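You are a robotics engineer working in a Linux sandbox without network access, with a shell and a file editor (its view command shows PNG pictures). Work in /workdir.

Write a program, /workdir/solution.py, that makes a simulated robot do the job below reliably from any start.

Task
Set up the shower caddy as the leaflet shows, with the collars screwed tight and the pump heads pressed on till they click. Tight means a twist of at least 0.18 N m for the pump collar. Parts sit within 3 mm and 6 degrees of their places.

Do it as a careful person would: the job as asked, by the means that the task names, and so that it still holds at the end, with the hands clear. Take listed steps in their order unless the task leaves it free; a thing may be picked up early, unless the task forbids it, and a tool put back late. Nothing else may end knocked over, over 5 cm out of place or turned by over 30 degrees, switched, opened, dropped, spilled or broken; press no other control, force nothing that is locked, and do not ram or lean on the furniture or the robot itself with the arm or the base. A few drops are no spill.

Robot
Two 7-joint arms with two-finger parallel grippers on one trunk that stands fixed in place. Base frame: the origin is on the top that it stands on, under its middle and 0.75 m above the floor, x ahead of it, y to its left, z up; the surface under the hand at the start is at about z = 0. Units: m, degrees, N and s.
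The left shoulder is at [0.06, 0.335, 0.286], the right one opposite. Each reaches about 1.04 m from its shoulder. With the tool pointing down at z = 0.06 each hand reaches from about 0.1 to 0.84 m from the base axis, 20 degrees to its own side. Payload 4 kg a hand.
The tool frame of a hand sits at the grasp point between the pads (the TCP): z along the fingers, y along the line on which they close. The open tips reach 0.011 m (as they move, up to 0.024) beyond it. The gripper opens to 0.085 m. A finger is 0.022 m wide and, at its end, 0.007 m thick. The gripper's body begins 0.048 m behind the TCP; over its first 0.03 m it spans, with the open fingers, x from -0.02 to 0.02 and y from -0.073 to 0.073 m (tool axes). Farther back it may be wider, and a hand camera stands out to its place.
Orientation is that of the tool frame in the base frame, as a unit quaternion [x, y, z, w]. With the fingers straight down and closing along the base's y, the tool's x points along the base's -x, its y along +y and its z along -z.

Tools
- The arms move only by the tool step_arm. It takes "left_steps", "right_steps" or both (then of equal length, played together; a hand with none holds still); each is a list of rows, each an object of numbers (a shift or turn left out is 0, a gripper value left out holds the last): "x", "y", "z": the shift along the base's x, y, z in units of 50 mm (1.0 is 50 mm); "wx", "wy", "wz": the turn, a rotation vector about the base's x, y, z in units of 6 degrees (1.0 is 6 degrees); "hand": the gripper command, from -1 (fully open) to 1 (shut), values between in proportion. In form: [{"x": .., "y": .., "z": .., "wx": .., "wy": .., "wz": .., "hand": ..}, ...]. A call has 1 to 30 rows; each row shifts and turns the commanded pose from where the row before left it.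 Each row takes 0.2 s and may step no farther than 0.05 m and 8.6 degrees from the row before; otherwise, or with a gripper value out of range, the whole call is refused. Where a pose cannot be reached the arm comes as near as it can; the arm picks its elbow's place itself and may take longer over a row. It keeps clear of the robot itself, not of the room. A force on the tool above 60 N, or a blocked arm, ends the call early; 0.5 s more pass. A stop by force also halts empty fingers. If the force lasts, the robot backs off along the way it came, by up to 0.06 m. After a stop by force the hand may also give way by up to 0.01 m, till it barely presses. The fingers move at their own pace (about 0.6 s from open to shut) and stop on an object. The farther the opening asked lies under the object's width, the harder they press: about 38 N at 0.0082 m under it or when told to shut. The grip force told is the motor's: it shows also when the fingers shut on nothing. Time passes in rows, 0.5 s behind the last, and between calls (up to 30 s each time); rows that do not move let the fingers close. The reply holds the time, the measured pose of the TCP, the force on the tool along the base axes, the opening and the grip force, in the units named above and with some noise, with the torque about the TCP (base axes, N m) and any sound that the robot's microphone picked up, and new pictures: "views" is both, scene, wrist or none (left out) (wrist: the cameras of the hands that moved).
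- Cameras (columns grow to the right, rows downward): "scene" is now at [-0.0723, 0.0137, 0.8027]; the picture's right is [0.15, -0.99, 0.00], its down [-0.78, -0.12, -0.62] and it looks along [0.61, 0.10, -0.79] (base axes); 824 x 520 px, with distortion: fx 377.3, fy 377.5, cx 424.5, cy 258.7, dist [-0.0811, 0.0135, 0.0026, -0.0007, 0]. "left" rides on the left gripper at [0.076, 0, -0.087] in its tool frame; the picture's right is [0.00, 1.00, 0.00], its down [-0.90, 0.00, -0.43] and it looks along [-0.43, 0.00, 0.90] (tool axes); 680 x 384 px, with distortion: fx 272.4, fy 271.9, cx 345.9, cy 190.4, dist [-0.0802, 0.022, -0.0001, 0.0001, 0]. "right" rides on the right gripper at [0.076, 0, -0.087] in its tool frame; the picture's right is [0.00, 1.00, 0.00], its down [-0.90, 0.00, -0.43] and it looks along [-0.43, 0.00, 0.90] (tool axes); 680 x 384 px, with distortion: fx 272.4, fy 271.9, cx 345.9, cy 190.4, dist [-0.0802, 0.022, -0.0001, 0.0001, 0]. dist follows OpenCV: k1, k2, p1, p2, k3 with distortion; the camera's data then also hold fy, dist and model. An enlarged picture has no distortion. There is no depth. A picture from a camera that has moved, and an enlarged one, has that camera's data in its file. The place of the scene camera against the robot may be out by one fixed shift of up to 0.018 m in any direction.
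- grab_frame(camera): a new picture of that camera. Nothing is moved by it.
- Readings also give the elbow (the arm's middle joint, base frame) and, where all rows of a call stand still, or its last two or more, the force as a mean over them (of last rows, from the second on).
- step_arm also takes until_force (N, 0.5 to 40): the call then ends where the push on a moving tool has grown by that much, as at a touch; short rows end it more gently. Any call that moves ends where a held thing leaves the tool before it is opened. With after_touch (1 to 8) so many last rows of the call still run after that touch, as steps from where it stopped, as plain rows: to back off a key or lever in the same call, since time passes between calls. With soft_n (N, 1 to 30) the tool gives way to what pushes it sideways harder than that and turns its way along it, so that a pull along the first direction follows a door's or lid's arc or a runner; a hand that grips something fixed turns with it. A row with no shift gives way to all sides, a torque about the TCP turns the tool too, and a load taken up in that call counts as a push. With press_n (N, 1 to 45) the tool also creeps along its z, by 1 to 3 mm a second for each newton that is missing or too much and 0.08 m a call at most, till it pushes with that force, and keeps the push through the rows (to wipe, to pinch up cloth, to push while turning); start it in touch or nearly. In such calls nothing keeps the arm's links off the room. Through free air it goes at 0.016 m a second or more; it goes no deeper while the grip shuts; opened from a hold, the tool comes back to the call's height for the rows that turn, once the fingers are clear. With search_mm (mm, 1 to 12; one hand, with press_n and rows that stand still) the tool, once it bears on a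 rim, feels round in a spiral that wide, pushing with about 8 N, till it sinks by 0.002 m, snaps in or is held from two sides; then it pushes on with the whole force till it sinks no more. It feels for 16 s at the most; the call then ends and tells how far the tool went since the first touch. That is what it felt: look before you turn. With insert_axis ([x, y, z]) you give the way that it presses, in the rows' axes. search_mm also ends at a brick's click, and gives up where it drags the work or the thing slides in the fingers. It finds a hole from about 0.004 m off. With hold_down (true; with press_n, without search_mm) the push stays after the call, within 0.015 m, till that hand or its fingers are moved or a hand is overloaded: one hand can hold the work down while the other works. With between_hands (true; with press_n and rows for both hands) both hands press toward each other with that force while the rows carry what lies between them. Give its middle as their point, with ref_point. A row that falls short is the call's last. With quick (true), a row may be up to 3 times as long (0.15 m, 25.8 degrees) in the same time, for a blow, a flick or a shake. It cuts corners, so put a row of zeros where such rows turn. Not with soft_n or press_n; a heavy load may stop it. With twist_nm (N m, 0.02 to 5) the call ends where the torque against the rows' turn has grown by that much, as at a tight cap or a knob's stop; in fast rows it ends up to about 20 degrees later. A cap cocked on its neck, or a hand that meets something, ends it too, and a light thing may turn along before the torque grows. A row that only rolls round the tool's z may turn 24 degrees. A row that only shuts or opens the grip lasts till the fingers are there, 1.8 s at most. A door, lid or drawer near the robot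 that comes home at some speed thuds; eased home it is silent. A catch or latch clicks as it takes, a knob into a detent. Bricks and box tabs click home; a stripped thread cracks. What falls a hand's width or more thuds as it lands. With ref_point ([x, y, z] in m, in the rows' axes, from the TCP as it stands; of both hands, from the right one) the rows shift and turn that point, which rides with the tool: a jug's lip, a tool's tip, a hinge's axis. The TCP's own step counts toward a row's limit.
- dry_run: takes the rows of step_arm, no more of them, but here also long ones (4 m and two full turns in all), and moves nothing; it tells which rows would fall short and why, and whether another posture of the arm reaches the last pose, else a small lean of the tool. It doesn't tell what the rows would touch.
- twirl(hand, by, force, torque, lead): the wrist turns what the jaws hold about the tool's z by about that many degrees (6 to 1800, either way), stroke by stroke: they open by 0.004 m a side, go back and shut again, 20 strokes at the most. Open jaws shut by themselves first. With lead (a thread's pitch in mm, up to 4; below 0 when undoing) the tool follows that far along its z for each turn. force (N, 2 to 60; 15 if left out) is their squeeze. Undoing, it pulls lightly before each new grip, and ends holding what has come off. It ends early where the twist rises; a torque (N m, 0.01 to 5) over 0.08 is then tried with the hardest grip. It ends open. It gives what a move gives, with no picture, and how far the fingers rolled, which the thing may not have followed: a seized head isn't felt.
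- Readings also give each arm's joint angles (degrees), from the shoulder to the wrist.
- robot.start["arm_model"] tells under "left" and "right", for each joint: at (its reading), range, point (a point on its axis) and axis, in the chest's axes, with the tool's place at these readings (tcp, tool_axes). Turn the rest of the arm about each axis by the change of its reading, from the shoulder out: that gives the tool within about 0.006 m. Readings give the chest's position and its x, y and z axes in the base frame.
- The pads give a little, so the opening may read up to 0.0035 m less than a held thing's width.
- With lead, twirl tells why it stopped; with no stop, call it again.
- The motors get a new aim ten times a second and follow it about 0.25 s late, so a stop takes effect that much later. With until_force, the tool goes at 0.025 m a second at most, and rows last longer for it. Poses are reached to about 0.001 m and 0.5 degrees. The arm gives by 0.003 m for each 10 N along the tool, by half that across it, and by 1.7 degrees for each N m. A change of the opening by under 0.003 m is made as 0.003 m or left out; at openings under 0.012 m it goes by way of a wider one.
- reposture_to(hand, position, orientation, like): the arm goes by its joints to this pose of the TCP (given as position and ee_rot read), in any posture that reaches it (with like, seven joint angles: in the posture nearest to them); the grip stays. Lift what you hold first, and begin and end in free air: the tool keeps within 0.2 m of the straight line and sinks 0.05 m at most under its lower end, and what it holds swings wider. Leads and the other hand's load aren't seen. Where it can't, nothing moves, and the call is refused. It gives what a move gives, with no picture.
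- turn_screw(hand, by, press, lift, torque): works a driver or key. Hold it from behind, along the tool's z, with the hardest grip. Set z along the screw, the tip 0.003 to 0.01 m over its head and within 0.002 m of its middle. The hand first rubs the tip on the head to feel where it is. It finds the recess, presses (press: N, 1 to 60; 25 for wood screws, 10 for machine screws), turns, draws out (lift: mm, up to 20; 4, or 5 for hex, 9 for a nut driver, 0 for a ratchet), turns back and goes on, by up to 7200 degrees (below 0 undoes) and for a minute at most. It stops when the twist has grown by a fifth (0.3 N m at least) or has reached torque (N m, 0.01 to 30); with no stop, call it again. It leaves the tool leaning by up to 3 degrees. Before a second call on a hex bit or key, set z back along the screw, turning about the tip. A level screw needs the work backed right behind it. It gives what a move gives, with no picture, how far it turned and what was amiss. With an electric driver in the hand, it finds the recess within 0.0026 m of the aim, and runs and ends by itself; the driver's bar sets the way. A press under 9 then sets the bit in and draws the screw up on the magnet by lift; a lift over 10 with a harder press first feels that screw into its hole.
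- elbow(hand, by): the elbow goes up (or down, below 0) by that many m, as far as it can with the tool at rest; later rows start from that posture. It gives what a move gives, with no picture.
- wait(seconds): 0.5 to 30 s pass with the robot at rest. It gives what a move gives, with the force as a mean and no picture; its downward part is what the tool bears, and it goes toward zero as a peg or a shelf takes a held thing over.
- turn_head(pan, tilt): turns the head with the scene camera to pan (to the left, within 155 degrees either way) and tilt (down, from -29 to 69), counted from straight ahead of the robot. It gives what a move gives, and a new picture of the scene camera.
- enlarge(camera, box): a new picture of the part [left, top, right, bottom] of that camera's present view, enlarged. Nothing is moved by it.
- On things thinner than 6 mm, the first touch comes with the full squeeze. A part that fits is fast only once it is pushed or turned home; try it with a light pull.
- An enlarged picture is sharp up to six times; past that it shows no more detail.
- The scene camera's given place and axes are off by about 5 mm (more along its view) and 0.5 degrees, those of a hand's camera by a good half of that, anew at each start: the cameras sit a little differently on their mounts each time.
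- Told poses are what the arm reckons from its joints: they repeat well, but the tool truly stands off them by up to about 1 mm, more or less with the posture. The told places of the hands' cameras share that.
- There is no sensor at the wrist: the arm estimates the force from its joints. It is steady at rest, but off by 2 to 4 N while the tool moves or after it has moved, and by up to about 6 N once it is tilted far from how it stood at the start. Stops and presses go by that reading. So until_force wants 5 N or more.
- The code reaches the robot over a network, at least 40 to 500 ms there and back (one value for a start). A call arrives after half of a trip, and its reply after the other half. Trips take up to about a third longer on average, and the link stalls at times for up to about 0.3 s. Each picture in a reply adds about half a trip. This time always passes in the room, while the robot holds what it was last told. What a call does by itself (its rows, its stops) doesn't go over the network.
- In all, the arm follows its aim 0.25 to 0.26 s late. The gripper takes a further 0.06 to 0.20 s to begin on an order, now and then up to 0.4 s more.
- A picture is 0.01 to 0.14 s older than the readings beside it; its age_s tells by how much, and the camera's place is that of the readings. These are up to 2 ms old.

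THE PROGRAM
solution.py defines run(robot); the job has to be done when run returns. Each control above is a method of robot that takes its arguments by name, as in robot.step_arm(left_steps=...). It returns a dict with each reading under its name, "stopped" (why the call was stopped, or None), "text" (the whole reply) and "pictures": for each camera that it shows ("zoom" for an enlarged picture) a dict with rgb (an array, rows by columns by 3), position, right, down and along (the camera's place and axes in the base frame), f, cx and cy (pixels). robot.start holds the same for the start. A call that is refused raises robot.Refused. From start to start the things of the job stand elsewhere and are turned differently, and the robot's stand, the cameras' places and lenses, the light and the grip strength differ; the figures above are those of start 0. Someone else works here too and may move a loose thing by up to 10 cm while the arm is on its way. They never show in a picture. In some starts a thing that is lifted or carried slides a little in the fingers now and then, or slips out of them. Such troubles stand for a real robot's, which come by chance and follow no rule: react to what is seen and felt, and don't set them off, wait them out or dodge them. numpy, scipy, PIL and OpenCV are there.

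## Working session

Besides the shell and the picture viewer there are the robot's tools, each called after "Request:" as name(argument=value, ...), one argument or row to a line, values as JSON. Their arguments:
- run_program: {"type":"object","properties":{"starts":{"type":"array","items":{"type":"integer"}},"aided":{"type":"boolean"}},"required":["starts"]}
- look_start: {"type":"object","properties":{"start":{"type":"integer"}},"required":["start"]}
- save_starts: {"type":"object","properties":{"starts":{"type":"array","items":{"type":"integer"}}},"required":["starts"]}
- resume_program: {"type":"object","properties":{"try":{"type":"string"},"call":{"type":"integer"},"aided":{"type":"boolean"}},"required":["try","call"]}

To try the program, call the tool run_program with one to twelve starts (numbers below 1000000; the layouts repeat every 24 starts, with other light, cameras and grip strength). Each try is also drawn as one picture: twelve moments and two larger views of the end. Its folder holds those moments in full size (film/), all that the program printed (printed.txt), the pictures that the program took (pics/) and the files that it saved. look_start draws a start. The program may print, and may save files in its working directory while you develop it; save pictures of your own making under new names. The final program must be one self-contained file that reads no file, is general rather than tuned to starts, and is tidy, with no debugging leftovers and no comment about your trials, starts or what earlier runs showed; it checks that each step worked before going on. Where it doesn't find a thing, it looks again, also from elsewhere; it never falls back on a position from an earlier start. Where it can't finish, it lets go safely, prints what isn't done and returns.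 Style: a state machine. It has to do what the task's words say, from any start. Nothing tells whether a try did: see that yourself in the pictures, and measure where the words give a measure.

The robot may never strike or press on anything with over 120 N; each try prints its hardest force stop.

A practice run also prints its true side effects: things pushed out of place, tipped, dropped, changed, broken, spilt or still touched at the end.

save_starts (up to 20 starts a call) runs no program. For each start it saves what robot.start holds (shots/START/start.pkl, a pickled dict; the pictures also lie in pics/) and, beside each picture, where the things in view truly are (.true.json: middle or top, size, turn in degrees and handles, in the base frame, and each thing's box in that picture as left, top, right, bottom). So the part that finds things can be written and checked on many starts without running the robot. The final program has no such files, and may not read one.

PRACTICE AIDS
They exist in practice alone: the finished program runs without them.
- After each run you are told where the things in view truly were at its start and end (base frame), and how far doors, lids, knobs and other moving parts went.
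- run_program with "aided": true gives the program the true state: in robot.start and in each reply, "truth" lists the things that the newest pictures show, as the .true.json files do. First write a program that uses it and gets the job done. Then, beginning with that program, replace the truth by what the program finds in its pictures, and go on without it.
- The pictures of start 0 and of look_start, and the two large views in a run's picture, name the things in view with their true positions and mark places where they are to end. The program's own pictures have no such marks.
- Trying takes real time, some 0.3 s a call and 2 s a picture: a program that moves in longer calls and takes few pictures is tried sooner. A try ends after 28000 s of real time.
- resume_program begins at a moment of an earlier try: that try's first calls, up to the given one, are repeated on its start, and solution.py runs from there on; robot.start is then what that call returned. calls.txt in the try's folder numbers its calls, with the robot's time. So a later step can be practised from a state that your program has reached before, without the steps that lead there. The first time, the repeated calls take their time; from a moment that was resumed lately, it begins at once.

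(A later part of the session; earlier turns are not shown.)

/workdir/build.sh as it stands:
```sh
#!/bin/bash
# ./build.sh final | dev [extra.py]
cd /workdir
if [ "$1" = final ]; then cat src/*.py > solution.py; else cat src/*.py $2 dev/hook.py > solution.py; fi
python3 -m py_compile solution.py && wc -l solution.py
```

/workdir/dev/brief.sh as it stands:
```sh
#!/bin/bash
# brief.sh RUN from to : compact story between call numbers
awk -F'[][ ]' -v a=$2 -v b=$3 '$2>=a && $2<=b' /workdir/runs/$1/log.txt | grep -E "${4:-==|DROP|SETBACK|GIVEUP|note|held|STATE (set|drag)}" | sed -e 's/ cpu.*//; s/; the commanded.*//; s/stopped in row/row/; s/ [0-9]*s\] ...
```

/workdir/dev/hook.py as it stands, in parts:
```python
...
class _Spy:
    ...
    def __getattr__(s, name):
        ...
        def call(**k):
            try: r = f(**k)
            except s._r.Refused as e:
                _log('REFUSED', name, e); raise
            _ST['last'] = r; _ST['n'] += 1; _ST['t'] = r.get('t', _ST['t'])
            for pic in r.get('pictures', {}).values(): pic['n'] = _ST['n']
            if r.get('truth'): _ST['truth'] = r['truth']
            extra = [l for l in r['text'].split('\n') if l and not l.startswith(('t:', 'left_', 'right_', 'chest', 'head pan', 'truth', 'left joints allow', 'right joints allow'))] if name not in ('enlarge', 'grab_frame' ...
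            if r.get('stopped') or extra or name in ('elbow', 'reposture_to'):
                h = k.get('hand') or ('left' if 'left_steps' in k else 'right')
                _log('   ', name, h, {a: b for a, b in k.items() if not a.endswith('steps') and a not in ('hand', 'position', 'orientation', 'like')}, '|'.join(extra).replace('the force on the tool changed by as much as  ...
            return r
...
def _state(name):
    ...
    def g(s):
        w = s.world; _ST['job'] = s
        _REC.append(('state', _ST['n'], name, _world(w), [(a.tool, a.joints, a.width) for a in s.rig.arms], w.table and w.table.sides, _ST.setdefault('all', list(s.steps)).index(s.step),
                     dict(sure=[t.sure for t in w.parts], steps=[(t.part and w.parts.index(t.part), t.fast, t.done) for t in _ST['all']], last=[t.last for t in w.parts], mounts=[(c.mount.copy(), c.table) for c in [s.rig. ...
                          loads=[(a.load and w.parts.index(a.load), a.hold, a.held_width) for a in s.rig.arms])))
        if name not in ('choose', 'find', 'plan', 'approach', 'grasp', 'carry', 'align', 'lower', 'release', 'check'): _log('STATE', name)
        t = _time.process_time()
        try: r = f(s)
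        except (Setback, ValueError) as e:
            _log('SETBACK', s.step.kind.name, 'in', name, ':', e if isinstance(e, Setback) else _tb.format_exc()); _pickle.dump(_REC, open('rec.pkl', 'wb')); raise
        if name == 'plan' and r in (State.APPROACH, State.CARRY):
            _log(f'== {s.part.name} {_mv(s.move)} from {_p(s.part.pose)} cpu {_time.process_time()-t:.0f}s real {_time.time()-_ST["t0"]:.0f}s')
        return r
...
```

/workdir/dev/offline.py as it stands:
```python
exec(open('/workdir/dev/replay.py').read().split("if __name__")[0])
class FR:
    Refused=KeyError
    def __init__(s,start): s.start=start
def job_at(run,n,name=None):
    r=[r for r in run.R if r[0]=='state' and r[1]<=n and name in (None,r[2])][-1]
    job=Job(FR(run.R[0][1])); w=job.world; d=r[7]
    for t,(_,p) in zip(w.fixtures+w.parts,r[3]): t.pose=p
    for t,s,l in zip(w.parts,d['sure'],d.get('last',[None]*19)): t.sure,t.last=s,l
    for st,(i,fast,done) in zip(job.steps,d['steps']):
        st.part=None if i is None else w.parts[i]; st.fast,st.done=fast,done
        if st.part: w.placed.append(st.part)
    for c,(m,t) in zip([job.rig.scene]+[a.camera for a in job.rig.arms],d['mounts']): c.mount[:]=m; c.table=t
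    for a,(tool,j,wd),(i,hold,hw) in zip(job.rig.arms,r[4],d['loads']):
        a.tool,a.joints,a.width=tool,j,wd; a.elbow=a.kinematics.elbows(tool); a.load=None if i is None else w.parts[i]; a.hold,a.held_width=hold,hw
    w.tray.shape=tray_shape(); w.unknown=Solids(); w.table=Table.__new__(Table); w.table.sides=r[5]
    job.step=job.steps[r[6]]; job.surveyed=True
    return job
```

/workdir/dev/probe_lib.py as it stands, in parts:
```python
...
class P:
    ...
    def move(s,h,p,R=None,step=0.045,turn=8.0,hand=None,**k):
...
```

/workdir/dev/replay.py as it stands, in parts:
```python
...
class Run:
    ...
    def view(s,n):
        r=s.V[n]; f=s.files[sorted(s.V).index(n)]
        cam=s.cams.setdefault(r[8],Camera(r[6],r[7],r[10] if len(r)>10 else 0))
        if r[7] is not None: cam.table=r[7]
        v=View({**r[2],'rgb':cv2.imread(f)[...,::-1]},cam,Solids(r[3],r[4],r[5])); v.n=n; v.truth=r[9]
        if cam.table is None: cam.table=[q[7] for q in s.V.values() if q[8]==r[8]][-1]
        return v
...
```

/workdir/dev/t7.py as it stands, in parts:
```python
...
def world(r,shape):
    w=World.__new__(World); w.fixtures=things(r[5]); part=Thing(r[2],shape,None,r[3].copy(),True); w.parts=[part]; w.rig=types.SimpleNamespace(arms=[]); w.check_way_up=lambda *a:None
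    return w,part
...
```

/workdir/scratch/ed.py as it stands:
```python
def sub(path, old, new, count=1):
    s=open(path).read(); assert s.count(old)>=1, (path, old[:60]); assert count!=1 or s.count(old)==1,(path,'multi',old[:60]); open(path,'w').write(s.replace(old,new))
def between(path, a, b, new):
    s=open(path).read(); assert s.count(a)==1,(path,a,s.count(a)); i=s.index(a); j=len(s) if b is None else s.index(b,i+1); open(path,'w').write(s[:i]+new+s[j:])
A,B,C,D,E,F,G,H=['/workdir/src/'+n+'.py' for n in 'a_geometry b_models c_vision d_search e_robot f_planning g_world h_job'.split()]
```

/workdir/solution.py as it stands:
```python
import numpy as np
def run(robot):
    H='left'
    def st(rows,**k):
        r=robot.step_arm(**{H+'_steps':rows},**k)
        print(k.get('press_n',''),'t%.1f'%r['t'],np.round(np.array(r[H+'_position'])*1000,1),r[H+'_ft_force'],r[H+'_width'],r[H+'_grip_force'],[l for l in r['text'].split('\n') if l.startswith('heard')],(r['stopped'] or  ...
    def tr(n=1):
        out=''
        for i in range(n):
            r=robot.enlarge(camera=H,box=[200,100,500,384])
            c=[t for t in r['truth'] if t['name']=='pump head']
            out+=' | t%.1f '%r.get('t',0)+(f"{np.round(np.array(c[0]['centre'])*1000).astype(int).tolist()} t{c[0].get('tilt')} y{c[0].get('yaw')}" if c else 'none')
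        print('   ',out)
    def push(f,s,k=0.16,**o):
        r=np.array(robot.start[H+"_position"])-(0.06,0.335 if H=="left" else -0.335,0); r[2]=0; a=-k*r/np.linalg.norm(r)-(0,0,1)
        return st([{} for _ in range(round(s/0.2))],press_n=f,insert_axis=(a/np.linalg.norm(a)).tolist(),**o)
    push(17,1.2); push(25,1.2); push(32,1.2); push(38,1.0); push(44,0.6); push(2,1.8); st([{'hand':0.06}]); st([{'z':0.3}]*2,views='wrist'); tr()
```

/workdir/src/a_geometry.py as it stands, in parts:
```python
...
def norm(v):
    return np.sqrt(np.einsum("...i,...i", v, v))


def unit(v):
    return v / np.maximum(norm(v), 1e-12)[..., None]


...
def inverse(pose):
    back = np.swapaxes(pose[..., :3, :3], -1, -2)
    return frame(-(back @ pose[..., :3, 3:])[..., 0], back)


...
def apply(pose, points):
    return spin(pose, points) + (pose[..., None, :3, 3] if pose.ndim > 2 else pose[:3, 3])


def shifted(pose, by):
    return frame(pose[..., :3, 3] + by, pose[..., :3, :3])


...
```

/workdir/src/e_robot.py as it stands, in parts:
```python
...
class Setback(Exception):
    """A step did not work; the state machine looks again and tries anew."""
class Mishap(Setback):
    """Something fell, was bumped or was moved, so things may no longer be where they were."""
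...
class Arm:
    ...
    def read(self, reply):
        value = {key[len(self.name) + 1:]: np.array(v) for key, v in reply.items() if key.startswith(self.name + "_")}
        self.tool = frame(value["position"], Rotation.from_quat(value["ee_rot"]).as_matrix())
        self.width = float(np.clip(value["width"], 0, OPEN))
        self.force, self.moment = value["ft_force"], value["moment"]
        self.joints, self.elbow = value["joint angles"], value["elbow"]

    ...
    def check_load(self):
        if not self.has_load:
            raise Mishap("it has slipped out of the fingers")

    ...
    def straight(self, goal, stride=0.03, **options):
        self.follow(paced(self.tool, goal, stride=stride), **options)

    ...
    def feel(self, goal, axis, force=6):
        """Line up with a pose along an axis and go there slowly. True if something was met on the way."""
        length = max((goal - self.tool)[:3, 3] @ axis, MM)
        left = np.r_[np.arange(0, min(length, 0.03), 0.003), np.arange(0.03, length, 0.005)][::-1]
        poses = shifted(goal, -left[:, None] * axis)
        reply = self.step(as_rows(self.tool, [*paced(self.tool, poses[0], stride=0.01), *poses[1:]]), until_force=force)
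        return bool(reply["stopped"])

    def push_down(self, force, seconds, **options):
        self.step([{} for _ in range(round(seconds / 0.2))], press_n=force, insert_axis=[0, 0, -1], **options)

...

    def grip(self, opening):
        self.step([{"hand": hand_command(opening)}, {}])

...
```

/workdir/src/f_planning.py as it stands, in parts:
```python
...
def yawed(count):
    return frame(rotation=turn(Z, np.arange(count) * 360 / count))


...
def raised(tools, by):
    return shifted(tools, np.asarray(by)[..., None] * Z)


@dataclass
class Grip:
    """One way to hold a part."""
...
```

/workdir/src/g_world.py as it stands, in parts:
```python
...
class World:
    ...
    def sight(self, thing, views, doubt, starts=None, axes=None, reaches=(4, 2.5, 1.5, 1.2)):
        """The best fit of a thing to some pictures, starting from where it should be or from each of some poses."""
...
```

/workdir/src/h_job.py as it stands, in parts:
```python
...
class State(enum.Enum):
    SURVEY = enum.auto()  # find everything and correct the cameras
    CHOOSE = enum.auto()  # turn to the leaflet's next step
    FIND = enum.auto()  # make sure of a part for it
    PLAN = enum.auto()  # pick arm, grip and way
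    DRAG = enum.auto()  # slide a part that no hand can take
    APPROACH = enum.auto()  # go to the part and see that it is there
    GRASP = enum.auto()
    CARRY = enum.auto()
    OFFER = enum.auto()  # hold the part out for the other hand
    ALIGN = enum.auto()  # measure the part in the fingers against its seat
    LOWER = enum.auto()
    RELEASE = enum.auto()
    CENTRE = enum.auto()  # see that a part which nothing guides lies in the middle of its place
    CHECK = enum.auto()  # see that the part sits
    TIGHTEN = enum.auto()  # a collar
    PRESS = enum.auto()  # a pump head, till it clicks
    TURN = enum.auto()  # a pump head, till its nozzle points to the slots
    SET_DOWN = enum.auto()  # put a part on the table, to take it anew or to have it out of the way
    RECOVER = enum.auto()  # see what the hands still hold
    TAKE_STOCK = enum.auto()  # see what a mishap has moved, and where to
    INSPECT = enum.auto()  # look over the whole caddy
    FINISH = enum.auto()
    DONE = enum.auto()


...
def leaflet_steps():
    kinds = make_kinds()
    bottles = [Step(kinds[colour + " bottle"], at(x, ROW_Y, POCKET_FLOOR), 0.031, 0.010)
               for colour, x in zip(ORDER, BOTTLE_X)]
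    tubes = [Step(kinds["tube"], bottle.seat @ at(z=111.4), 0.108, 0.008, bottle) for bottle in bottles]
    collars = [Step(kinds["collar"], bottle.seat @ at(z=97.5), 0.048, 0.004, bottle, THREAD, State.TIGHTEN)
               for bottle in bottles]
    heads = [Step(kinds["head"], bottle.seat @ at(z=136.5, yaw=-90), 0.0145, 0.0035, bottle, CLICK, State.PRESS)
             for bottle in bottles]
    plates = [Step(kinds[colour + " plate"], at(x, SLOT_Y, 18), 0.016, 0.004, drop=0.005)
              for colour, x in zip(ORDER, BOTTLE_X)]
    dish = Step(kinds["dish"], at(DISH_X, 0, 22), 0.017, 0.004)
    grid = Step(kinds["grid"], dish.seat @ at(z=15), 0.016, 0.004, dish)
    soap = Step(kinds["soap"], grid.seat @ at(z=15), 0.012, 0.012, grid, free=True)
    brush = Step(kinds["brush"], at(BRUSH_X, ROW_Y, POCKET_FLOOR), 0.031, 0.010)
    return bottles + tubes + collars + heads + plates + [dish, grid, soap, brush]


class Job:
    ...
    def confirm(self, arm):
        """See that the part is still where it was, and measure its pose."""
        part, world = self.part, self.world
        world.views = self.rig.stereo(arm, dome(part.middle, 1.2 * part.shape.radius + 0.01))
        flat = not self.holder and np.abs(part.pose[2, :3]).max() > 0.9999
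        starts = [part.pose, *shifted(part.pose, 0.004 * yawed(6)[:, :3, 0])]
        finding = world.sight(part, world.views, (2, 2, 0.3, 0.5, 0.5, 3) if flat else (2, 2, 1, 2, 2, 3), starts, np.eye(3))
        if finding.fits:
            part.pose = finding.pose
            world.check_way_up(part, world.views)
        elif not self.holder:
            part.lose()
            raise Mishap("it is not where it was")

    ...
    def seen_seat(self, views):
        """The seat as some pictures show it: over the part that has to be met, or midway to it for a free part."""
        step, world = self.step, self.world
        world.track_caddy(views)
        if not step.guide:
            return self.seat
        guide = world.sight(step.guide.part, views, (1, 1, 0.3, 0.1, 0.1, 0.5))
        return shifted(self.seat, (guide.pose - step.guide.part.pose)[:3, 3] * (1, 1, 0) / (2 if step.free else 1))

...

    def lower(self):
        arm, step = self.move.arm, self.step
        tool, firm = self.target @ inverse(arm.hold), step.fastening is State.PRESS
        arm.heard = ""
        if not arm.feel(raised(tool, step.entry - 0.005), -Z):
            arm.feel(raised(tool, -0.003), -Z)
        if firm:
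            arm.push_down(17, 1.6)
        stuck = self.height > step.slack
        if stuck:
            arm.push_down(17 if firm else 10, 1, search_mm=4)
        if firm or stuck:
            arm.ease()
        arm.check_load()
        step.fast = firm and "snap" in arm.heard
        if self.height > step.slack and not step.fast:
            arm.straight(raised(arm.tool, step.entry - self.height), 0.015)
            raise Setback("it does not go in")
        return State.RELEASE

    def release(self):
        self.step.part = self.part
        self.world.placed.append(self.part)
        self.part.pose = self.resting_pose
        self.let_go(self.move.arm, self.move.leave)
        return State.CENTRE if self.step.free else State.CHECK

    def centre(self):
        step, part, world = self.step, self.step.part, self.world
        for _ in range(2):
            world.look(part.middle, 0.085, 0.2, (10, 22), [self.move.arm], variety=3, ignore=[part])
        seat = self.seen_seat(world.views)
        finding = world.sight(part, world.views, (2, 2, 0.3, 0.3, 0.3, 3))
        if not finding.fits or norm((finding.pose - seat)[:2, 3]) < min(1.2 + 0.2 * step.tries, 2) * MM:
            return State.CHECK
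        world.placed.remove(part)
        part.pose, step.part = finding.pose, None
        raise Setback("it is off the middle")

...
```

```bash
cd /workdir/scratch && python3 - <<'E'
exec(open('ed.py').read())
sub(H,'''    LOWER = enum.auto()
''','''    LOWER = enum.auto()
    PUSH = enum.auto()  # a pump head, till it clicks or slides in the fingers
''')
sub(H,'''    PRESS = enum.auto()  # a pump head, till it clicks
''','''    PRESS = enum.auto()  # a pump head that has not clicked, with the fingertips
''')
sub(H,"0.0145, 0.0035, bottle, CLICK","0.0145, 0.0049, bottle, CLICK")
between(H,'    def lower(self):','    def release(self):','''    def lower(self):
        arm, step, tool = self.move.arm, self.step, self.target @ inverse(self.move.arm.hold)
        arm.heard = ""
        if not arm.feel(raised(tool, step.entry - 0.005), -Z):
            arm.feel(raised(tool, -0.003), -Z)
        if self.height > step.slack:
            arm.push_down(10, 1, slant=0, search_mm=4)
            arm.ease()
        arm.check_load()
        if step.fastening is State.PRESS:
            return State.PUSH
        if self.height > step.slack:
            arm.straight(raised(arm.tool, step.entry - self.height), 0.015)
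            raise Setback("it does not go in")
        return State.RELEASE

    def push(self):
        arm = self.move.arm
        for force in range(18, 43, 4):
            if "snap" not in arm.heard and self.height > -CLICK - 2 * MM:
                arm.push_down(force, 1)
        self.step.fast = "snap" in arm.heard
        arm.ease()
        return State.RELEASE

''')
sub(H,'''        return shifted(self.seat, (guide.pose''','''        if guide.seen > 0.3 and guide.colour < -0.2 and not guide.fits:
            raise Mishap("the part that it goes on is not in its place")
        return shifted(self.seat, (guide.pose''')
between(E,'    def push_down(','    def grip(','''    def push_down(self, force, seconds, slant=0.13, **options):
        """Push with the aim slanted toward the shoulder, since the arm gives way outward as well as upward."""
        axis = unit(slant * unit((self.kinematics.shoulder - self.tool[:3, 3]) * (1, 1, 0)) - Z)
        self.step([{} for _ in range(round(seconds / 0.2))], press_n=force, insert_axis=axis.tolist(), **options)

    def ease(self):
        """Take back a push; till then the arm aims deeper than it stands."""
        self.push_down(2, 1.8, slant=0.18)

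''')
E
cd .. && sed -i "s/'lower', 'release', 'check'): _log/'lower', 'push', 'release', 'check'): _log/; s/'left joints allow', 'right joints allow'))\]/'left joints allow', 'right joints allow', 'stops so far'))]/" dev/hook.py; F="look\|sight caddy\|STATE rec\|stops so far"; grep -h SETBACK runs/024_start5[036]/log.txt | cut -c1-140; dev/brief.sh 024_start53 800 900 "==|SETBACK|held|sight soap|sight grid|feel" 170 | head -40
```

```text
[59 154s] SETBACK teal bottle in carry : the right arm was stopped: stopped in row 5 (right hand): the held thing left the tool; the command
[140 305s] SETBACK tube in carry : the right arm was stopped: stopped in row 9 (right hand): the held thing left the tool; the commanded pos
[226 480s] SETBACK collar in carry : the left arm was stopped: stopped in row 10 (left hand): the held thing left the tool; the commanded po
[307 887s] SETBACK head in check : it does not sit in its place
[469 1233s] SETBACK head in drag : it had to be slid along
[622 1545s] SETBACK head in check : it does not sit in its place
[857 1971s] SETBACK soap in centre : it is off the middle
[874 1999s] SETBACK soap in centre : it is off the middle
[302 978s] SETBACK head in lower : it does not go in
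[496 1392s] SETBACK grid in lower : it has slipped out of the fingers
[804] feel met=False tool [855.6,-268.6,41.4] y45.0 t158.9 part F[-1.0,1.5,0.1]
[811] held dish #[810,811] firm p0.78 loose p0.78 [-0.2,0.1,-0.5] [-0.0,0.3,0.0] firm (0.74:1.2/0.79:1.4) TRUE[0.7,0.1,0.1] t0 y141.0
[812] feel met=False tool [672.4,-98.0,63.9] y50.9 t159.1 part [675.4,-94.6,34.0] y-39.2 t0.1 F[-2.1,0.0,-1.6]
[813] feel met=True tool [672.8,-98.3,53.1] y51.4 t159.1 part [675.8,-94.9,23.2] y-38.7 t0.2 F[-0.8,0.0,0.4]
[817] == grid right cost 1.6 lean 13 w 58 from [802.3,-208.4,12.0] y-45.0 t0.0
[822] sight grid #[821,822] d[0.2,-0.4,-0.3] r[-0.2,0.0,-0.0] p0.74 (0.69:1.5/0.83:0.9) c0.58 TRUE[0.4,-0.2,0.7] t0 y135.0
[823] feel met=False tool [803.8,-206.9,40.4] y44.7 t167.0 part F[-0.6,-0.2,-0.1]
[830] held grid #[829,830] firm p0.76 loose p0.76 [0.4,0.2,-0.6] [-0.2,0.3,-0.1] firm (0.72:1.4/0.81:0.8) TRUE[0.3,0.3,0.1] t0 y141.0
[831] feel met=False tool [676.9,-92.7,76.6] y50.9 t166.8 part [675.7,-94.1,47.5] y-39.0 t0.4 F[-1.9,1.5,0.6]
[832] feel met=False tool [678.0,-93.3,66.2] y50.5 t166.6 part [677.0,-94.7,37.1] y-39.4 t0.2 F[-1.5,1.2,1.8]
[836] sight grid #[835,836] d[0.5,-0.5,0.3] r[-0.0,-0.4,-0.4] p0.80 (0.76:1.4/0.86:0.8) c0.59 TRUE[0.3,-0.0,0.2] t0 y140.0
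[836] == soap right cost 0.5 lean 7 w 44 from [748.7,-155.0,12.0] y134.3 t0.0
[841] sight soap #[840,841] d[0.9,-0.7,-0.1] r[0.3,0.1,0.7] p0.60 (0.62:1.2/0.53:1.0) c0.70 TRUE[0.5,-0.2,0.1] t0 y135.0
[842] feel met=False tool [748.5,-156.6,36.4] y45.0 t172.6 part F[-2.4,0.6,-0.2]
[849] held soap #[848,849] firm p0.72 loose p0.76 [0.7,-0.2,-1.1] [0.6,2.0,0.4] firm (0.74:1.0/0.61:0.7) TRUE[-0.1,0.3,0.3] t0 y141.0
[849] sight grid #[848] d[1.1,0.2,0.1] r[0.0,-0.0,-0.1] p0.66 (0.66:0.3) c0.31 TRUE[-0.4,-0.1,0.4] t0 y140.0
[850] feel met=False tool [676.3,-94.8,84.5] y50.7 t173.0 part [676.7,-93.9,59.5] y140.7 t0.4 F[-1.1,1.3,-1.6]
[851] feel met=False tool [676.9,-95.7,77.1] y50.9 t172.6 part [677.6,-94.8,52.1] y140.9 t0.2 F[0.1,0.4,2.0]
[857] sight grid #[855,857] d[1.0,0.1,0.6] r[0.0,0.0,-0.1] p0.73 (0.69:0.4/0.74:0.4) c0.23 TRUE[-0.1,-0.4,-0.1] t0 y140.0
[857] sight soap #[855,857] d[0.3,1.3,0.3] r[-0.1,-0.0,0.1] p0.59 (0.72:1.2/0.44:1.2) c0.87 TRUE[1.7,-1.6,-0.3] t0 y141.0
[857] SETBACK soap in centre : it is off the middle
[857] == soap right cost 0.6 lean 13 w 44 from [676.3,-93.5,52.3] y-39.2 t0.1
[860] sight soap #[859,860] d[1.2,-1.3,-0.2] r[0.0,0.1,0.0] p0.78 (0.80:1.1/0.69:0.9) c0.80 TRUE[0.4,-0.3,-0.1] t0 y141.0
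[861] feel met=False tool [675.5,-97.7,76.8] y50.7 t166.9 part F[-1.8,1.5,0.1]
[866] held soap #[865,866] firm p0.71 loose p0.76 [-0.3,-0.3,1.0] [0.8,-2.3,0.3] firm (0.71:0.9/0.64:0.7) TRUE[0.3,-0.6,-0.1] t0 y140.0
[866] sight grid #[865] d[1.3,0.6,0.1] r[-0.0,0.0,-0.2] p0.74 (0.74:0.3) c0.24 TRUE[-0.4,-0.6,0.4] t0 y140.0
[867] feel met=False tool [674.9,-97.9,84.1] y51.2 t167.1 part [677.2,-94.9,58.5] y-38.9 t0.2 F[-0.8,0.8,-0.9]
[868] feel met=False tool [674.8,-97.0,77.4] y50.7 t167.0 part [677.3,-94.1,51.8] y-39.4 t0.2 F[-1.5,0.4,3.8]
[874] sight grid #[872,874] d[1.0,0.1,0.5] r[0.0,0.0,-0.2] p0.76 (0.73:0.4/0.75:0.4) c0.37 TRUE[0.1,-0.5,-0.0] t0 y140.0
[874] sight soap #[872,874] d[-0.0,1.4,0.2] r[0.0,0.0,-0.3] p0.60 (0.72:1.2/0.45:1.2) c0.87 TRUE[1.1,-1.8,-0.2] t0 y140.0
[874] SETBACK soap in centre : it is off the middle
[874] == soap right cost 0.7 lean 0 w 44 from [675.9,-93.2,52.2] y-39.5 t0.0
[877] sight soap #[876,877] d[1.4,-2.0,-0.0] r[0.4,0.0,-0.1] p0.70 (0.73:1.2/0.60:1.0) c0.69 TRUE[-0.3,0.3,-0.2] t0 y140.0
[878] feel met=False tool [677.0,-95.1,80.3] y50.7 t179.7 part F[-0.9,0.9,-1.5]
[883] held soap #[882,883] firm p0.70 loose p0.75 [1.0,0.1,-0.6] [0.3,1.6,0.6] firm (0.73:1.0/0.56:0.6) TRUE[0.2,0.6,0.5] t1 y140.0
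[883] sight grid #[882] d[1.1,-0.0,0.2] r[0.0,-0.0,0.0] p0.64 (0.64:0.4) c0.25 TRUE[-0.2,0.2,0.3] t0 y140.0
[884] feel met=False tool [676.6,-96.0,87.4] y50.7 t179.9 part [677.0,-95.6,59.4] y-39.5 t0.1 F[-0.8,0.7,-1.5]
[885] feel met=False tool [677.2,-94.5,80.3] y51.3 t179.5 part [677.7,-94.0,52.3] y-38.8 t0.3 F[-1.0,0.9,2.8]
[892] sight grid #[890,892] d[0.6,0.8,-0.0] r[-0.0,0.0,-0.1] p0.64 (0.55:0.4/0.71:0.4) c0.15 TRUE[0.1,-0.7,0.5] t0 y140.0
[892] sight soap #[890,892] d[1.5,1.2,-0.0] r[-0.0,0.0,1.1] p0.63 (0.63:1.2/0.60:1.2) c0.90 TRUE[0.1,-0.0,0.0] t0 y141.0
```

```bash
cd /workdir && export OMP_NUM_THREADS=1 OPENBLAS_NUM_THREADS=1; cat > scratch/r6.py <<'E'
exec(open('/workdir/dev/offline.py').read())
for d in sorted(glob.glob('/workdir/runs/02[34]_start*')):
    run=Run(d.split('/')[-1])
    for r in run.R:
        if r[0]=='state' and r[2]=='centre':
            s=[q for q in run.R if q[0]=='sight' and q[1]>r[1] and q[2]=='soap'][0]
            job=job_at(run,r[1],'centre'); w=job.world; part=job.step.part; part.pose=s[3]
            V=[run.view(n) for n in s[8]]
            t=[np.array(x['centre']) for x in V[-1].truth if 'olive' in x['name']][0]
            out=d[-11:]+f' {r[1]}'
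            for starts in (None,[part.pose,*shifted(part.pose,0.002*yawed(6)[:,:3,0])],[part.pose,*shifted(part.pose,0.003*yawed(8)[:,:3,0])]):
              for reaches in ((4,2.5,1.5,1.2),(2,1.5,1.2)):
                f=w.sight(part,V,(2,2,0.3,0.3,0.3,3),starts,reaches=reaches); out+=f' | p{f.support:.2f} e{norm((t-apply(f.pose,part.shape.middle))[:2])*1000:.1f}'
            print(out,flush=True)
E
python3 scratch/r6.py; dev/brief.sh 024_start50 55 66 . 150 | grep -v "sight"; dev/brief.sh 024_start56 484 500 . 170 | grep -v "sight.*#\[.*,.*,"
```

```text
023_start24 460 | p0.84 e0.2 | p0.84 e0.2 | p0.84 e0.2 | p0.84 e0.2 | p0.84 e0.2 | p0.84 e0.2
023_start25 409 | p0.72 e0.7 | p0.72 e0.7 | p0.72 e0.7 | p0.72 e0.7 | p0.72 e0.7 | p0.72 e0.7
023_start38 415 | p0.74 e1.1 | p0.74 e1.1 | p0.74 e1.1 | p0.74 e1.1 | p0.74 e1.1 | p0.74 e1.1
023_start38 432 | p0.74 e0.8 | p0.74 e0.8 | p0.74 e0.8 | p0.74 e0.8 | p0.74 e0.8 | p0.74 e0.8
023_start45 461 | p0.75 e0.5 | p0.75 e0.5 | p0.75 e0.5 | p0.75 e0.5 | p0.75 e0.5 | p0.75 e0.5
024_start50 579 | p0.73 e0.6 | p0.73 e0.6 | p0.73 e0.6 | p0.73 e0.6 | p0.73 e0.6 | p0.73 e0.6
024_start51 583 | p0.77 e0.4 | p0.77 e0.4 | p0.77 e0.4 | p0.77 e0.4 | p0.77 e0.4 | p0.77 e0.4
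024_start52 457 | p0.70 e1.1 | p0.70 e1.1 | p0.70 e1.1 | p0.70 e1.0 | p0.70 e1.0 | p0.70 e1.1
024_start53 853 | p0.59 e2.3 | p0.59 e2.3 | p0.65 e0.3 | p0.65 e0.3 | p0.65 e0.3 | p0.65 e0.3
024_start53 870 | p0.60 e2.1 | p0.60 e2.1 | p0.60 e2.1 | p0.63 e0.7 | p0.63 e0.7 | p0.63 e0.7
024_start53 887 | p0.63 e0.1 | p0.63 e0.1 | p0.63 e0.1 | p0.63 e0.1 | p0.63 e0.2 | p0.63 e0.1
024_start56 539 | p0.72 e0.7 | p0.72 e0.7 | p0.72 e0.7 | p0.72 e0.6 | p0.72 e0.6 | p0.72 e0.7
024_start60 463 | p0.71 e1.2 | p0.71 e1.2 | p0.72 e1.1 | p0.72 e1.1 | p0.72 e1.1 | p0.72 e1.1
[55] feel met=False tool [405.1,-369.4,93.9] y0.1 t179.9 part F[3.2,0.1,2.6]
[56] grip 0 w=0.05
[59] step_arm right {} row 5 (right hand): the held thing left the tool
[59] SETBACK teal bottle in carry : the right arm was stopped: row 5 (right hand): the held thing left the tool
[59] STATE recover
[60] grip 0 w=0.0
[60] STATE take_stock
[66] note teal bottle [420.8,-353.7,12.0] y-179.0 t0.0 p0.79 c0.81 s2.81 TRUE[-0.8,-0.3,0.3] t0 y91.0
[489] held grid #[488,489] firm p0.73 loose p0.75 [-0.1,0.4,3.2] [0.5,0.5,0.0] firm (0.71:1.5/0.73:1.2) TRUE[0.5,0.4,-1.8] t0 y89.0
[492] held grid #[491,492] firm p0.74 loose p0.75 [-0.3,0.1,1.8] [0.2,-0.3,0.0] firm (0.74:1.5/0.74:1.3) TRUE[0.6,0.5,-0.8] t0 y89.0
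[493] feel met=False tool [530.2,89.8,79.4] y-0.8 t179.5 part [530.3,88.9,48.3] y-90.9 t0.2 F[1.0,1.1,2.2]
[494] step_arm right {'until_force': 6} row 5 (right hand): FORCE F [-1.0,2.2,13.3] w 0.0
[494] feel met=True tool [531.7,91.0,76.0] y-0.8 t179.8 part [531.9,90.3,44.9] y-90.9 t0.6 F[-1.0,2.2,13.3]
[495] step_arm right {'press_n': 10,'search_mm': 4} the right tool went since the first touch: [-0.0057,-0.0026,0.0] F [4.5,3.5,9.4] w 0.0
[495] push (10,1) {'search_mm': 4} tool [526.0,88.1,75.9] y-1.3 t179.8 part [526.2,87.4,44.8] y-91.4 t0.6 F[4.5,3.5,9.4]
[496] push (2,1.8) {} tool [522.4,86.6,75.9] y-1.1 t179.5 part [522.4,85.7,44.8] y-91.2 t0.1 F[2.6,2.0,2.1]
[496] SETBACK grid in lower : it has slipped out of the fingers
[496] STATE recover
[497] grip 0 w=0.0
[497] STATE take_stock
```

```bash
cd /workdir/scratch && python3 - <<'E'
exec(open('ed.py').read())
sub(H,'''        if self.height > step.slack:
            arm.push_down(10, 1, slant=0, search_mm=4)
            arm.ease()
''','''        if self.height > step.slack and arm.has_load:
            arm.push_down(10, 1, slant=0, search_mm=4)
            arm.ease(slant=0)
''')
sub(E,'''    def ease(self):''','''    def ease(self, slant=0.18):''')
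sub(E,'''(2, 1.8, slant=0.18)''','''(2, 1.8, slant)''')
sub(H,'''        starts = [part.pose, *shifted(part.pose, 0.004 * yawed(6)[:, :3, 0])]
        finding = world.sight(part, world.views, (2, 2, 0.3, 0.5, 0.5, 3) if flat else (2, 2, 1, 2, 2, 3), starts, np.eye(3))
''','''        doubt = (2, 2, 0.3, 0.5, 0.5, 3) if flat else (2, 2, 1, 2, 2, 3)
        finding = world.sight(part, world.views, doubt, ringed(part.pose, 4 * MM), np.eye(3))
''')
sub(H,'''(2, 2, 0.3, 0.3, 0.3, 3))''','''(2, 2, 0.3, 0.3, 0.3, 3), ringed(part.pose, 3 * MM))''')
sub(F,'''@dataclass
class Grip:''','''def ringed(pose, radius):
    """A pose and some more in a level ring round it."""
    return [pose, *shifted(pose, radius * yawed(8)[:, :3, 0])]


@dataclass
class Grip:''')
E
cd .. && ./build.sh dev
```

```text
2924 solution.py
```

Request:
run_program(
  starts=[72,55,58,61,63,65,66],
  aided=true,
)

```text
start 72: the program ran to its end; ended at 1494 s after 520 calls; force stops 0; side effects: none; picture: runs/029_start72/film.png
truly, at the start (base frame, m): shower caddy middle [0.527, -0.036, 0.015], turned -23.0 degrees; refill bottle middle [0.706, -0.312, 0.068], turned 131.0 degrees; pump tube middle [0.268, 0.071, 0.084], turned 132.0 degrees; name plate middle [0.689, -0.223, 0.021], turned 135.0 degrees; refill bottle middle [0.612, -0.276, 0.068], turned -129.0 degrees; pump tube middle [0.217, 0.127, 0.084], turned 132.0 degrees; refill bottle middle [0.8, -0.489, 0.025], turned -45.0 degrees; pump tube middle [0.167, 0.182, 0.084], turned 132.0 degrees; name plate middle [0.742, -0.276, 0.021], turned 135.0 degrees; drip dish middle [0.913, -0.277, 0.022], turned -102.0 degrees; soap grid middle [0.803, -0.209, 0.02], turned 135.0 degrees; olive soap middle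 [0.75, -0.156, 0.023], turned 135.0 degrees; hand brush middle [0.363, 0.257, 0.054], turned 132.0 degrees; pump collar middle [0.316, 0.114, 0.019], turned 132.0 degrees; pump head middle [0.368, 0.161, 0.032], turned 132.0 degrees; pump collar middle [0.212, 0.226, 0.019], turned -67.0 degrees
truly, at the end (base frame, m): shower caddy middle [0.525, -0.038, 0.015], turned -22.0 degrees; refill bottle middle [0.412, 0.024, 0.064], turned 158.0 degrees; pump tube middle [0.412, 0.023, 0.086], turned 143.0 degrees; name plate middle [0.392, -0.024, 0.035], turned 158.0 degrees; refill bottle middle [0.482, -0.005, 0.064], turned -112.0 degrees; pump tube middle [0.482, -0.005, 0.086], turned 147.0 degrees; name plate middle [0.462, -0.052, 0.035], turned 158.0 degrees; refill bottle middle [0.552, -0.032, 0.064], turned 68.0 degrees; pump tube middle [0.552, -0.033, 0.086], turned 143.0 degrees; name plate middle [0.532, -0.08, 0.035], turned 158.0 degrees; drip dish middle [0.644, -0.086, 0.033], turned -22.0 degrees; soap grid middle [0.644, -0.086, 0.045], turned 158.0 degrees; olive soap middle [0.645, -0.086, 0.063], turned 158.0 degrees; hand brush middle [0.598, -0.052, 0.052], turned -20.0 degrees; pump collar middle [0.412, 0.024, 0.115], turned 72.0 degrees; pump head middle [0.408, 0.014, 0.155], turned -22.0 degrees
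orange bottle: the right arm was stopped: stopped in row 4 (right hand): the held thing left the tool; the commanded pose is now the measured one
the caddy is set up

start 55: the program ran to its end; ended at 713 s after 352 calls; force stops 0; side effects: none; picture: runs/029_start55/film.png
truly, at the start (base frame, m): shower caddy middle [0.483, -0.065, 0.015], turned -38.0 degrees; refill bottle middle [0.405, -0.37, 0.068], turned 90.0 degrees; pump tube middle [0.4, 0.199, 0.084], turned 88.0 degrees; name plate middle [0.48, -0.295, 0.021], turned 90.0 degrees; refill bottle middle [0.405, -0.295, 0.068], turned 90.0 degrees; pump tube middle [0.403, 0.274, 0.084], turned 88.0 degrees; name plate middle [0.48, -0.445, 0.021], turned 90.0 degrees; refill bottle middle [0.367, -0.467, 0.068], turned 18.0 degrees; pump tube middle [0.406, 0.349, 0.084], turned 88.0 degrees; name plate middle [0.48, -0.37, 0.021], turned 90.0 degrees; drip dish middle [0.556, -0.491, 0.022], turned 76.0 degrees; soap grid middle [0.57, -0.365, 0.02], turned 90.0 degrees; olive soap middle [0.547, -0.277, 0.023], turned -144.0 degrees; hand brush middle [0.611, 0.332, 0.054], turned -141.0 degrees; pump collar middle [0.611, 0.22, 0.019], turned -32.0 degrees; pump head middle [0.536, 0.194, 0.032], turned 88.0 degrees
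truly, at the end (base frame, m): shower caddy middle [0.483, -0.065, 0.015], turned -38.0 degrees; refill bottle middle [0.405, -0.37, 0.068], turned 90.0 degrees; pump tube middle [0.4, 0.199, 0.084], turned 88.0 degrees; name plate middle [0.48, -0.295, 0.021], turned 90.0 degrees; refill bottle middle [0.405, -0.295, 0.068], turned 90.0 degrees; pump tube middle [0.403, 0.274, 0.084], turned 88.0 degrees; name plate middle [0.48, -0.445, 0.021], turned 90.0 degrees; refill bottle middle [0.367, -0.467, 0.068], turned 18.0 degrees; pump tube middle [0.406, 0.349, 0.084], turned 88.0 degrees; name plate middle [0.48, -0.37, 0.021], turned 90.0 degrees; drip dish middle [0.556, -0.491, 0.022], turned 76.0 degrees; soap grid middle [0.57, -0.365, 0.02], turned 90.0 degrees; olive soap middle [0.547, -0.277, 0.023], turned -144.0 degrees; hand brush middle [0.611, 0.332, 0.054], turned -141.0 degrees; pump collar middle [0.611, 0.22, 0.019], turned -32.0 degrees; pump head middle [0.536, 0.194, 0.032], turned 88.0 degrees
teal bottle: the tub is not to be seen
teal bottle: the tub is not to be seen
teal bottle: the tub is not to be seen
teal bottle: the tray is not to be seen
teal bottle: the tray is not to be seen
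teal bottle: the tub is not to be seen
teal bottle: the tub is not to be seen
teal bottle: the tub is not to be seen
teal bottle: the tray is not to be seen
teal bottle: the tub is not to be seen
teal bottle: the tray is not to be seen
teal bottle: the tub is not to be seen
teal bottle: the tub is not to be seen
not done: teal bottle, purple bottle, orange bottle, tube, tube, tube, collar, collar, collar, head, head, head, teal plate, purple plate, orange plate, dish, grid, soap, brush

start 58: the program ran to its end; ended at 1407 s after 536 calls; force stops 0; side effects: none; picture: runs/029_start58/film.png
truly, at the start (base frame, m): shower caddy middle [0.507, -0.035, 0.015], turned -169.0 degrees; refill bottle middle [0.701, -0.303, 0.068], turned 132.0 degrees; pump tube middle [0.29, 0.071, 0.084], turned 135.0 degrees; name plate middle [0.707, -0.197, 0.021], turned 132.0 degrees; refill bottle middle [0.651, -0.247, 0.068], turned 132.0 degrees; pump tube middle [0.237, 0.124, 0.084], turned 135.0 degrees; name plate middle [0.807, -0.309, 0.021], turned 132.0 degrees; refill bottle middle [0.751, -0.359, 0.068], turned 132.0 degrees; pump tube middle [0.184, 0.177, 0.084], turned 135.0 degrees; name plate middle [0.757, -0.253, 0.021], turned 132.0 degrees; drip dish middle [0.874, -0.279, 0.023], turned -82.0 degrees; soap grid middle [0.821, -0.19, 0.02], turned 132.0 degrees; olive soap middle [0.771, -0.134, 0.023], turned 132.0 degrees; hand brush middle [0.301, 0.331, 0.054], turned -72.0 degrees; pump collar middle [0.44, 0.215, 0.019], turned -110.0 degrees; pump head middle [0.386, 0.166, 0.032], turned 135.0 degrees
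truly, at the end (base frame, m): shower caddy middle [0.506, -0.036, 0.015], turned -169.0 degrees; refill bottle middle [0.635, -0.027, 0.064], turned -169.0 degrees; pump tube middle [0.635, -0.026, 0.086], turned 107.0 degrees; name plate middle [0.626, 0.023, 0.035], turned 11.0 degrees; refill bottle middle [0.561, -0.041, 0.064], turned 101.0 degrees; pump tube middle [0.561, -0.041, 0.086], turned 82.0 degrees; name plate middle [0.552, 0.009, 0.035], turned 11.0 degrees; refill bottle middle [0.487, -0.055, 0.064], turned 102.0 degrees; pump tube middle [0.487, -0.055, 0.086], turned 54.0 degrees; name plate middle [0.478, -0.005, 0.035], turned 11.0 degrees; drip dish middle [0.38, -0.06, 0.033], turned 11.0 degrees; soap grid middle [0.38, -0.059, 0.045], turned -169.0 degrees; olive soap middle [0.381, -0.058, 0.063], turned -169.0 degrees; hand brush middle [0.438, -0.064, 0.052], turned -169.0 degrees; pump collar middle [0.635, -0.027, 0.115], turned -120.0 degrees; pump head middle [0.633, -0.016, 0.155], turned -169.0 degrees
collar: it is not where it was
soap: it is off the middle
soap: it is off the middle
the caddy is set up

start 61: the program ran to its end; ended at 872 s after 355 calls; force stops 0; side effects: none; picture: runs/029_start61/film.png
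truly, at the start (base frame, m): shower caddy middle [0.49, -0.151, 0.015], turned 2.0 degrees; refill bottle middle [0.4, -0.358, 0.068], turned 88.0 degrees; pump tube middle [0.439, 0.192, 0.084], turned 97.0 degrees; name plate middle [0.478, -0.286, 0.021], turned 88.0 degrees; refill bottle middle [0.393, -0.281, 0.068], turned -17.0 degrees; pump tube middle [0.431, 0.266, 0.084], turned 97.0 degrees; name plate middle [0.472, -0.436, 0.021], turned 88.0 degrees; refill bottle middle [0.397, -0.433, 0.068], turned 88.0 degrees; pump tube middle [0.422, 0.34, 0.084], turned 97.0 degrees; name plate middle [0.475, -0.361, 0.021], turned 88.0 degrees; drip dish middle [0.56, -0.491, 0.021], turned -164.0 degrees; soap grid middle [0.565, -0.36, 0.02], turned 88.0 degrees; olive soap middle [0.644, -0.262, 0.021], turned -65.0 degrees; hand brush middle [0.501, 0.283, 0.054], turned -68.0 degrees; pump collar middle [0.505, 0.219, 0.019], turned -151.0 degrees; pump head middle [0.574, 0.208, 0.032], turned 97.0 degrees
truly, at the end (base frame, m): shower caddy middle [0.49, -0.151, 0.015], turned 2.0 degrees; refill bottle middle [0.4, -0.358, 0.068], turned 88.0 degrees; pump tube middle [0.439, 0.192, 0.084], turned 97.0 degrees; name plate middle [0.478, -0.286, 0.021], turned 88.0 degrees; refill bottle middle [0.393, -0.281, 0.068], turned -17.0 degrees; pump tube middle [0.431, 0.266, 0.084], turned 97.0 degrees; name plate middle [0.472, -0.436, 0.021], turned 88.0 degrees; refill bottle middle [0.397, -0.433, 0.068], turned 88.0 degrees; pump tube middle [0.422, 0.34, 0.084], turned 97.0 degrees; name plate middle [0.475, -0.361, 0.021], turned 88.0 degrees; drip dish middle [0.56, -0.491, 0.021], turned -164.0 degrees; soap grid middle [0.565, -0.36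, 0.02], turned 88.0 degrees; olive soap middle [0.644, -0.262, 0.021], turned -65.0 degrees; hand brush middle [0.501, 0.283, 0.054], turned -68.0 degrees; pump collar middle [0.505, 0.219, 0.019], turned -151.0 degrees; pump head middle [0.574, 0.208, 0.032], turned 97.0 degrees
teal bottle: the tub is not to be seen
teal bottle: the tub is not to be seen
teal bottle: the tub is not to be seen
teal bottle: the tub is not to be seen
teal bottle: the tub is not to be seen
teal bottle: the tub is not to be seen
teal bottle: the tub is not to be seen
teal bottle: the tub is not to be seen
teal bottle: the tub is not to be seen
teal bottle: the tub is not to be seen
teal bottle: the tub is not to be seen
teal bottle: the tub is not to be seen
teal bottle: the tub is not to be seen
not done: teal bottle, purple bottle, orange bottle, tube, tube, tube, collar, collar, collar, head, head, head, teal plate, purple plate, orange plate, dish, grid, soap, brush

start 63: the program ran to its end; ended at 1669 s after 600 calls; force stops 0; side effects: none; picture: runs/029_start63/film.png
truly, at the start (base frame, m): shower caddy middle [0.581, -0.08, 0.015], turned 58.0 degrees; refill bottle middle [0.688, -0.356, 0.068], turned -79.0 degrees; pump tube middle [0.29, 0.071, 0.084], turned 135.0 degrees; name plate middle [0.689, -0.223, 0.021], turned 135.0 degrees; refill bottle middle [0.597, -0.27, 0.068], turned -46.0 degrees; pump tube middle [0.237, 0.124, 0.084], turned 135.0 degrees; name plate middle [0.795, -0.329, 0.021], turned 135.0 degrees; refill bottle middle [0.842, -0.436, 0.025], turned -87.0 degrees; pump tube middle [0.184, 0.177, 0.084], turned 135.0 degrees; name plate middle [0.742, -0.276, 0.021], turned 135.0 degrees; drip dish middle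 [0.926, -0.252, 0.023], turned 52.0 degrees; soap grid middle [0.841, -0.162, 0.02], turned 179.0 degrees; olive soap middle [0.745, -0.101, 0.021], turned 113.0 degrees; hand brush middle [0.205, 0.044, 0.044], turned 34.0 degrees; pump collar middle [0.44, 0.243, 0.019], turned -30.0 degrees; pump head middle [0.386, 0.166, 0.032], turned 135.0 degrees
truly, at the end (base frame, m): shower caddy middle [0.581, -0.08, 0.015], turned 58.0 degrees; refill bottle middle [0.5, -0.181, 0.064], turned -32.0 degrees; pump tube middle [0.499, -0.181, 0.086], turned 135.0 degrees; name plate middle [0.544, -0.208, 0.035], turned -122.0 degrees; refill bottle middle [0.539, -0.117, 0.064], turned -31.0 degrees; pump tube middle [0.539, -0.117, 0.086], turned 118.0 degrees; name plate middle [0.583, -0.144, 0.035], turned -122.0 degrees; refill bottle middle [0.579, -0.053, 0.064], turned -123.0 degrees; pump tube middle [0.58, -0.053, 0.086], turned 146.0 degrees; name plate middle [0.623, -0.08, 0.035], turned -122.0 degrees; drip dish middle [0.648, 0.029, 0.033], turned 58.0 degrees; soap grid middle [0.841, -0.162, 0.02], turned 179.0 degrees; olive soap middle [0.745, -0.1, 0.021], turned 113.0 degrees; hand brush middle [0.205, 0.044, 0.044], turned 34.0 degrees; pump collar middle [0.5, -0.181, 0.115], turned -99.0 degrees; pump head middle [0.509, -0.187, 0.155], turned 58.0 degrees
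head: the right arm was stopped: stopped in row 4 (right hand): the held thing left the tool; the commanded pose is now the measured one
grid: there is no way to move it
grid: there is no way to move it
grid: there is no way to move it
grid: there is no way to move it
grid: there is no way to move it
grid: there is no way to move it
grid: there is no way to move it
grid: there is no way to move it
grid: there is no way to move it
grid: there is no way to move it
grid: there is no way to move it
grid: there is no way to move it
grid: there is no way to move it
not done: grid, soap, brush

start 65: the program ran to its end; ended at 1590 s after 636 calls; force stops 0; side effects: none; picture: runs/029_start65/film.png
truly, at the start (base frame, m): shower caddy middle [0.557, 0.016, 0.015], turned 160.0 degrees; refill bottle middle [0.689, -0.329, 0.068], turned 135.0 degrees; pump tube middle [0.29, 0.071, 0.084], turned 135.0 degrees; name plate middle [0.689, -0.223, 0.021], turned 135.0 degrees; refill bottle middle [0.622, -0.29, 0.068], turned -115.0 degrees; pump tube middle [0.237, 0.124, 0.084], turned 135.0 degrees; name plate middle [0.795, -0.329, 0.021], turned 135.0 degrees; refill bottle middle [0.744, -0.402, 0.068], turned 16.0 degrees; pump tube middle [0.184, 0.177, 0.084], turned 135.0 degrees; name plate middle [0.742, -0.276, 0.021], turned 135.0 degrees; drip dish middle [0.901, -0.297, 0.021], turned -109.0 degrees; soap grid middle [0.803, -0.209, 0.02], turned 135.0 degrees; olive soap middle [0.75, -0.156, 0.023], turned 135.0 degrees; hand brush middle [0.323, 0.336, 0.054], turned -16.0 degrees; pump collar middle [0.449, 0.217, 0.019], turned 27.0 degrees; pump head middle [0.386, 0.166, 0.032], turned 135.0 degrees
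truly, at the end (base frame, m): shower caddy middle [0.556, 0.014, 0.015], turned 160.0 degrees; refill bottle middle [0.672, -0.043, 0.064], turned -109.0 degrees; pump tube middle [0.672, -0.044, 0.086], turned 102.0 degrees; name plate middle [0.689, 0.005, 0.035], turned 160.0 degrees; refill bottle middle [0.601, -0.018, 0.064], turned -109.0 degrees; pump tube middle [0.601, -0.018, 0.086], turned 85.0 degrees; name plate middle [0.618, 0.03, 0.035], turned 160.0 degrees; refill bottle middle [0.53, 0.007, 0.064], turned -20.0 degrees; pump tube middle [0.53, 0.007, 0.086], turned 70.0 degrees; name plate middle [0.547, 0.055, 0.035], turned -20.0 degrees; drip dish middle [0.435, 0.056, 0.033], turned -20.0 degrees; soap grid middle [0.434, 0.056, 0.045], turned 161.0 degrees; olive soap middle [0.436, 0.057, 0.063], turned 161.0 degrees; hand brush middle [0.482, 0.025, 0.052], turned 162.0 degrees; pump collar middle [0.672, -0.043, 0.115], turned -4.0 degrees; pump head middle [0.675, -0.034, 0.155], turned 161.0 degrees
head: the right arm was stopped: stopped in row 6 (right hand): the held thing left the tool; the commanded pose is now the measured one
teal plate: it had to be put down
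the caddy is set up

start 66: the program ran to its end; ended at 1282 s after 545 calls; force stops 0; side effects: none; picture: runs/029_start66/film.png
truly, at the start (base frame, m): shower caddy middle [0.51, -0.027, 0.015], turned -107.0 degrees; refill bottle middle [0.678, -0.34, 0.068], turned -158.0 degrees; pump tube middle [0.29, 0.071, 0.084], turned 135.0 degrees; name plate middle [0.689, -0.223, 0.021], turned 135.0 degrees; refill bottle middle [0.499, -0.245, 0.025], turned -107.0 degrees; pump tube middle [0.237, 0.124, 0.084], turned 135.0 degrees; name plate middle [0.795, -0.329, 0.021], turned 135.0 degrees; refill bottle middle [0.742, -0.382, 0.068], turned 135.0 degrees; pump tube middle [0.184, 0.177, 0.084], turned 135.0 degrees; name plate middle [0.742, -0.276, 0.021], turned 135.0 degrees; drip dish middle [0.877, -0.28, 0.023], turned -62.0 degrees; soap grid middle [0.803, -0.209, 0.02], turned 135.0 degrees; olive soap middle [0.779, -0.11, 0.023], turned 78.0 degrees; hand brush middle [0.302, 0.33, 0.054], turned 44.0 degrees; pump collar middle [0.429, 0.206, 0.019], turned 121.0 degrees; pump head middle [0.386, 0.166, 0.032], turned 135.0 degrees
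truly, at the end (base frame, m): shower caddy middle [0.51, -0.027, 0.015], turned -106.0 degrees; refill bottle middle [0.561, 0.092, 0.064], turned -106.0 degrees; pump tube middle [0.561, 0.091, 0.086], turned 123.0 degrees; name plate middle [0.512, 0.106, 0.035], turned 74.0 degrees; refill bottle middle [0.539, 0.02, 0.064], turned 164.0 degrees; pump tube middle [0.54, 0.02, 0.086], turned 90.0 degrees; name plate middle [0.491, 0.034, 0.035], turned 74.0 degrees; refill bottle middle [0.518, -0.052, 0.064], turned -106.0 degrees; pump tube middle [0.518, -0.053, 0.086], turned 60.0 degrees; name plate middle [0.469, -0.038, 0.035], turned 73.0 degrees; drip dish middle [0.473, -0.15, 0.033], turned -107.0 degrees; soap grid middle [0.474, -0.15, 0.045], turned 73.0 degrees; olive soap middle [0.474, -0.15, 0.063], turned 74.0 degrees; hand brush middle [0.503, -0.101, 0.052], turned 74.0 degrees; pump collar middle [0.561, 0.092, 0.115], turned 90.0 degrees; pump head middle [0.551, 0.094, 0.155], turned -106.0 degrees
soap: it is not where it was
soap: it is off the middle
the caddy is set up
```

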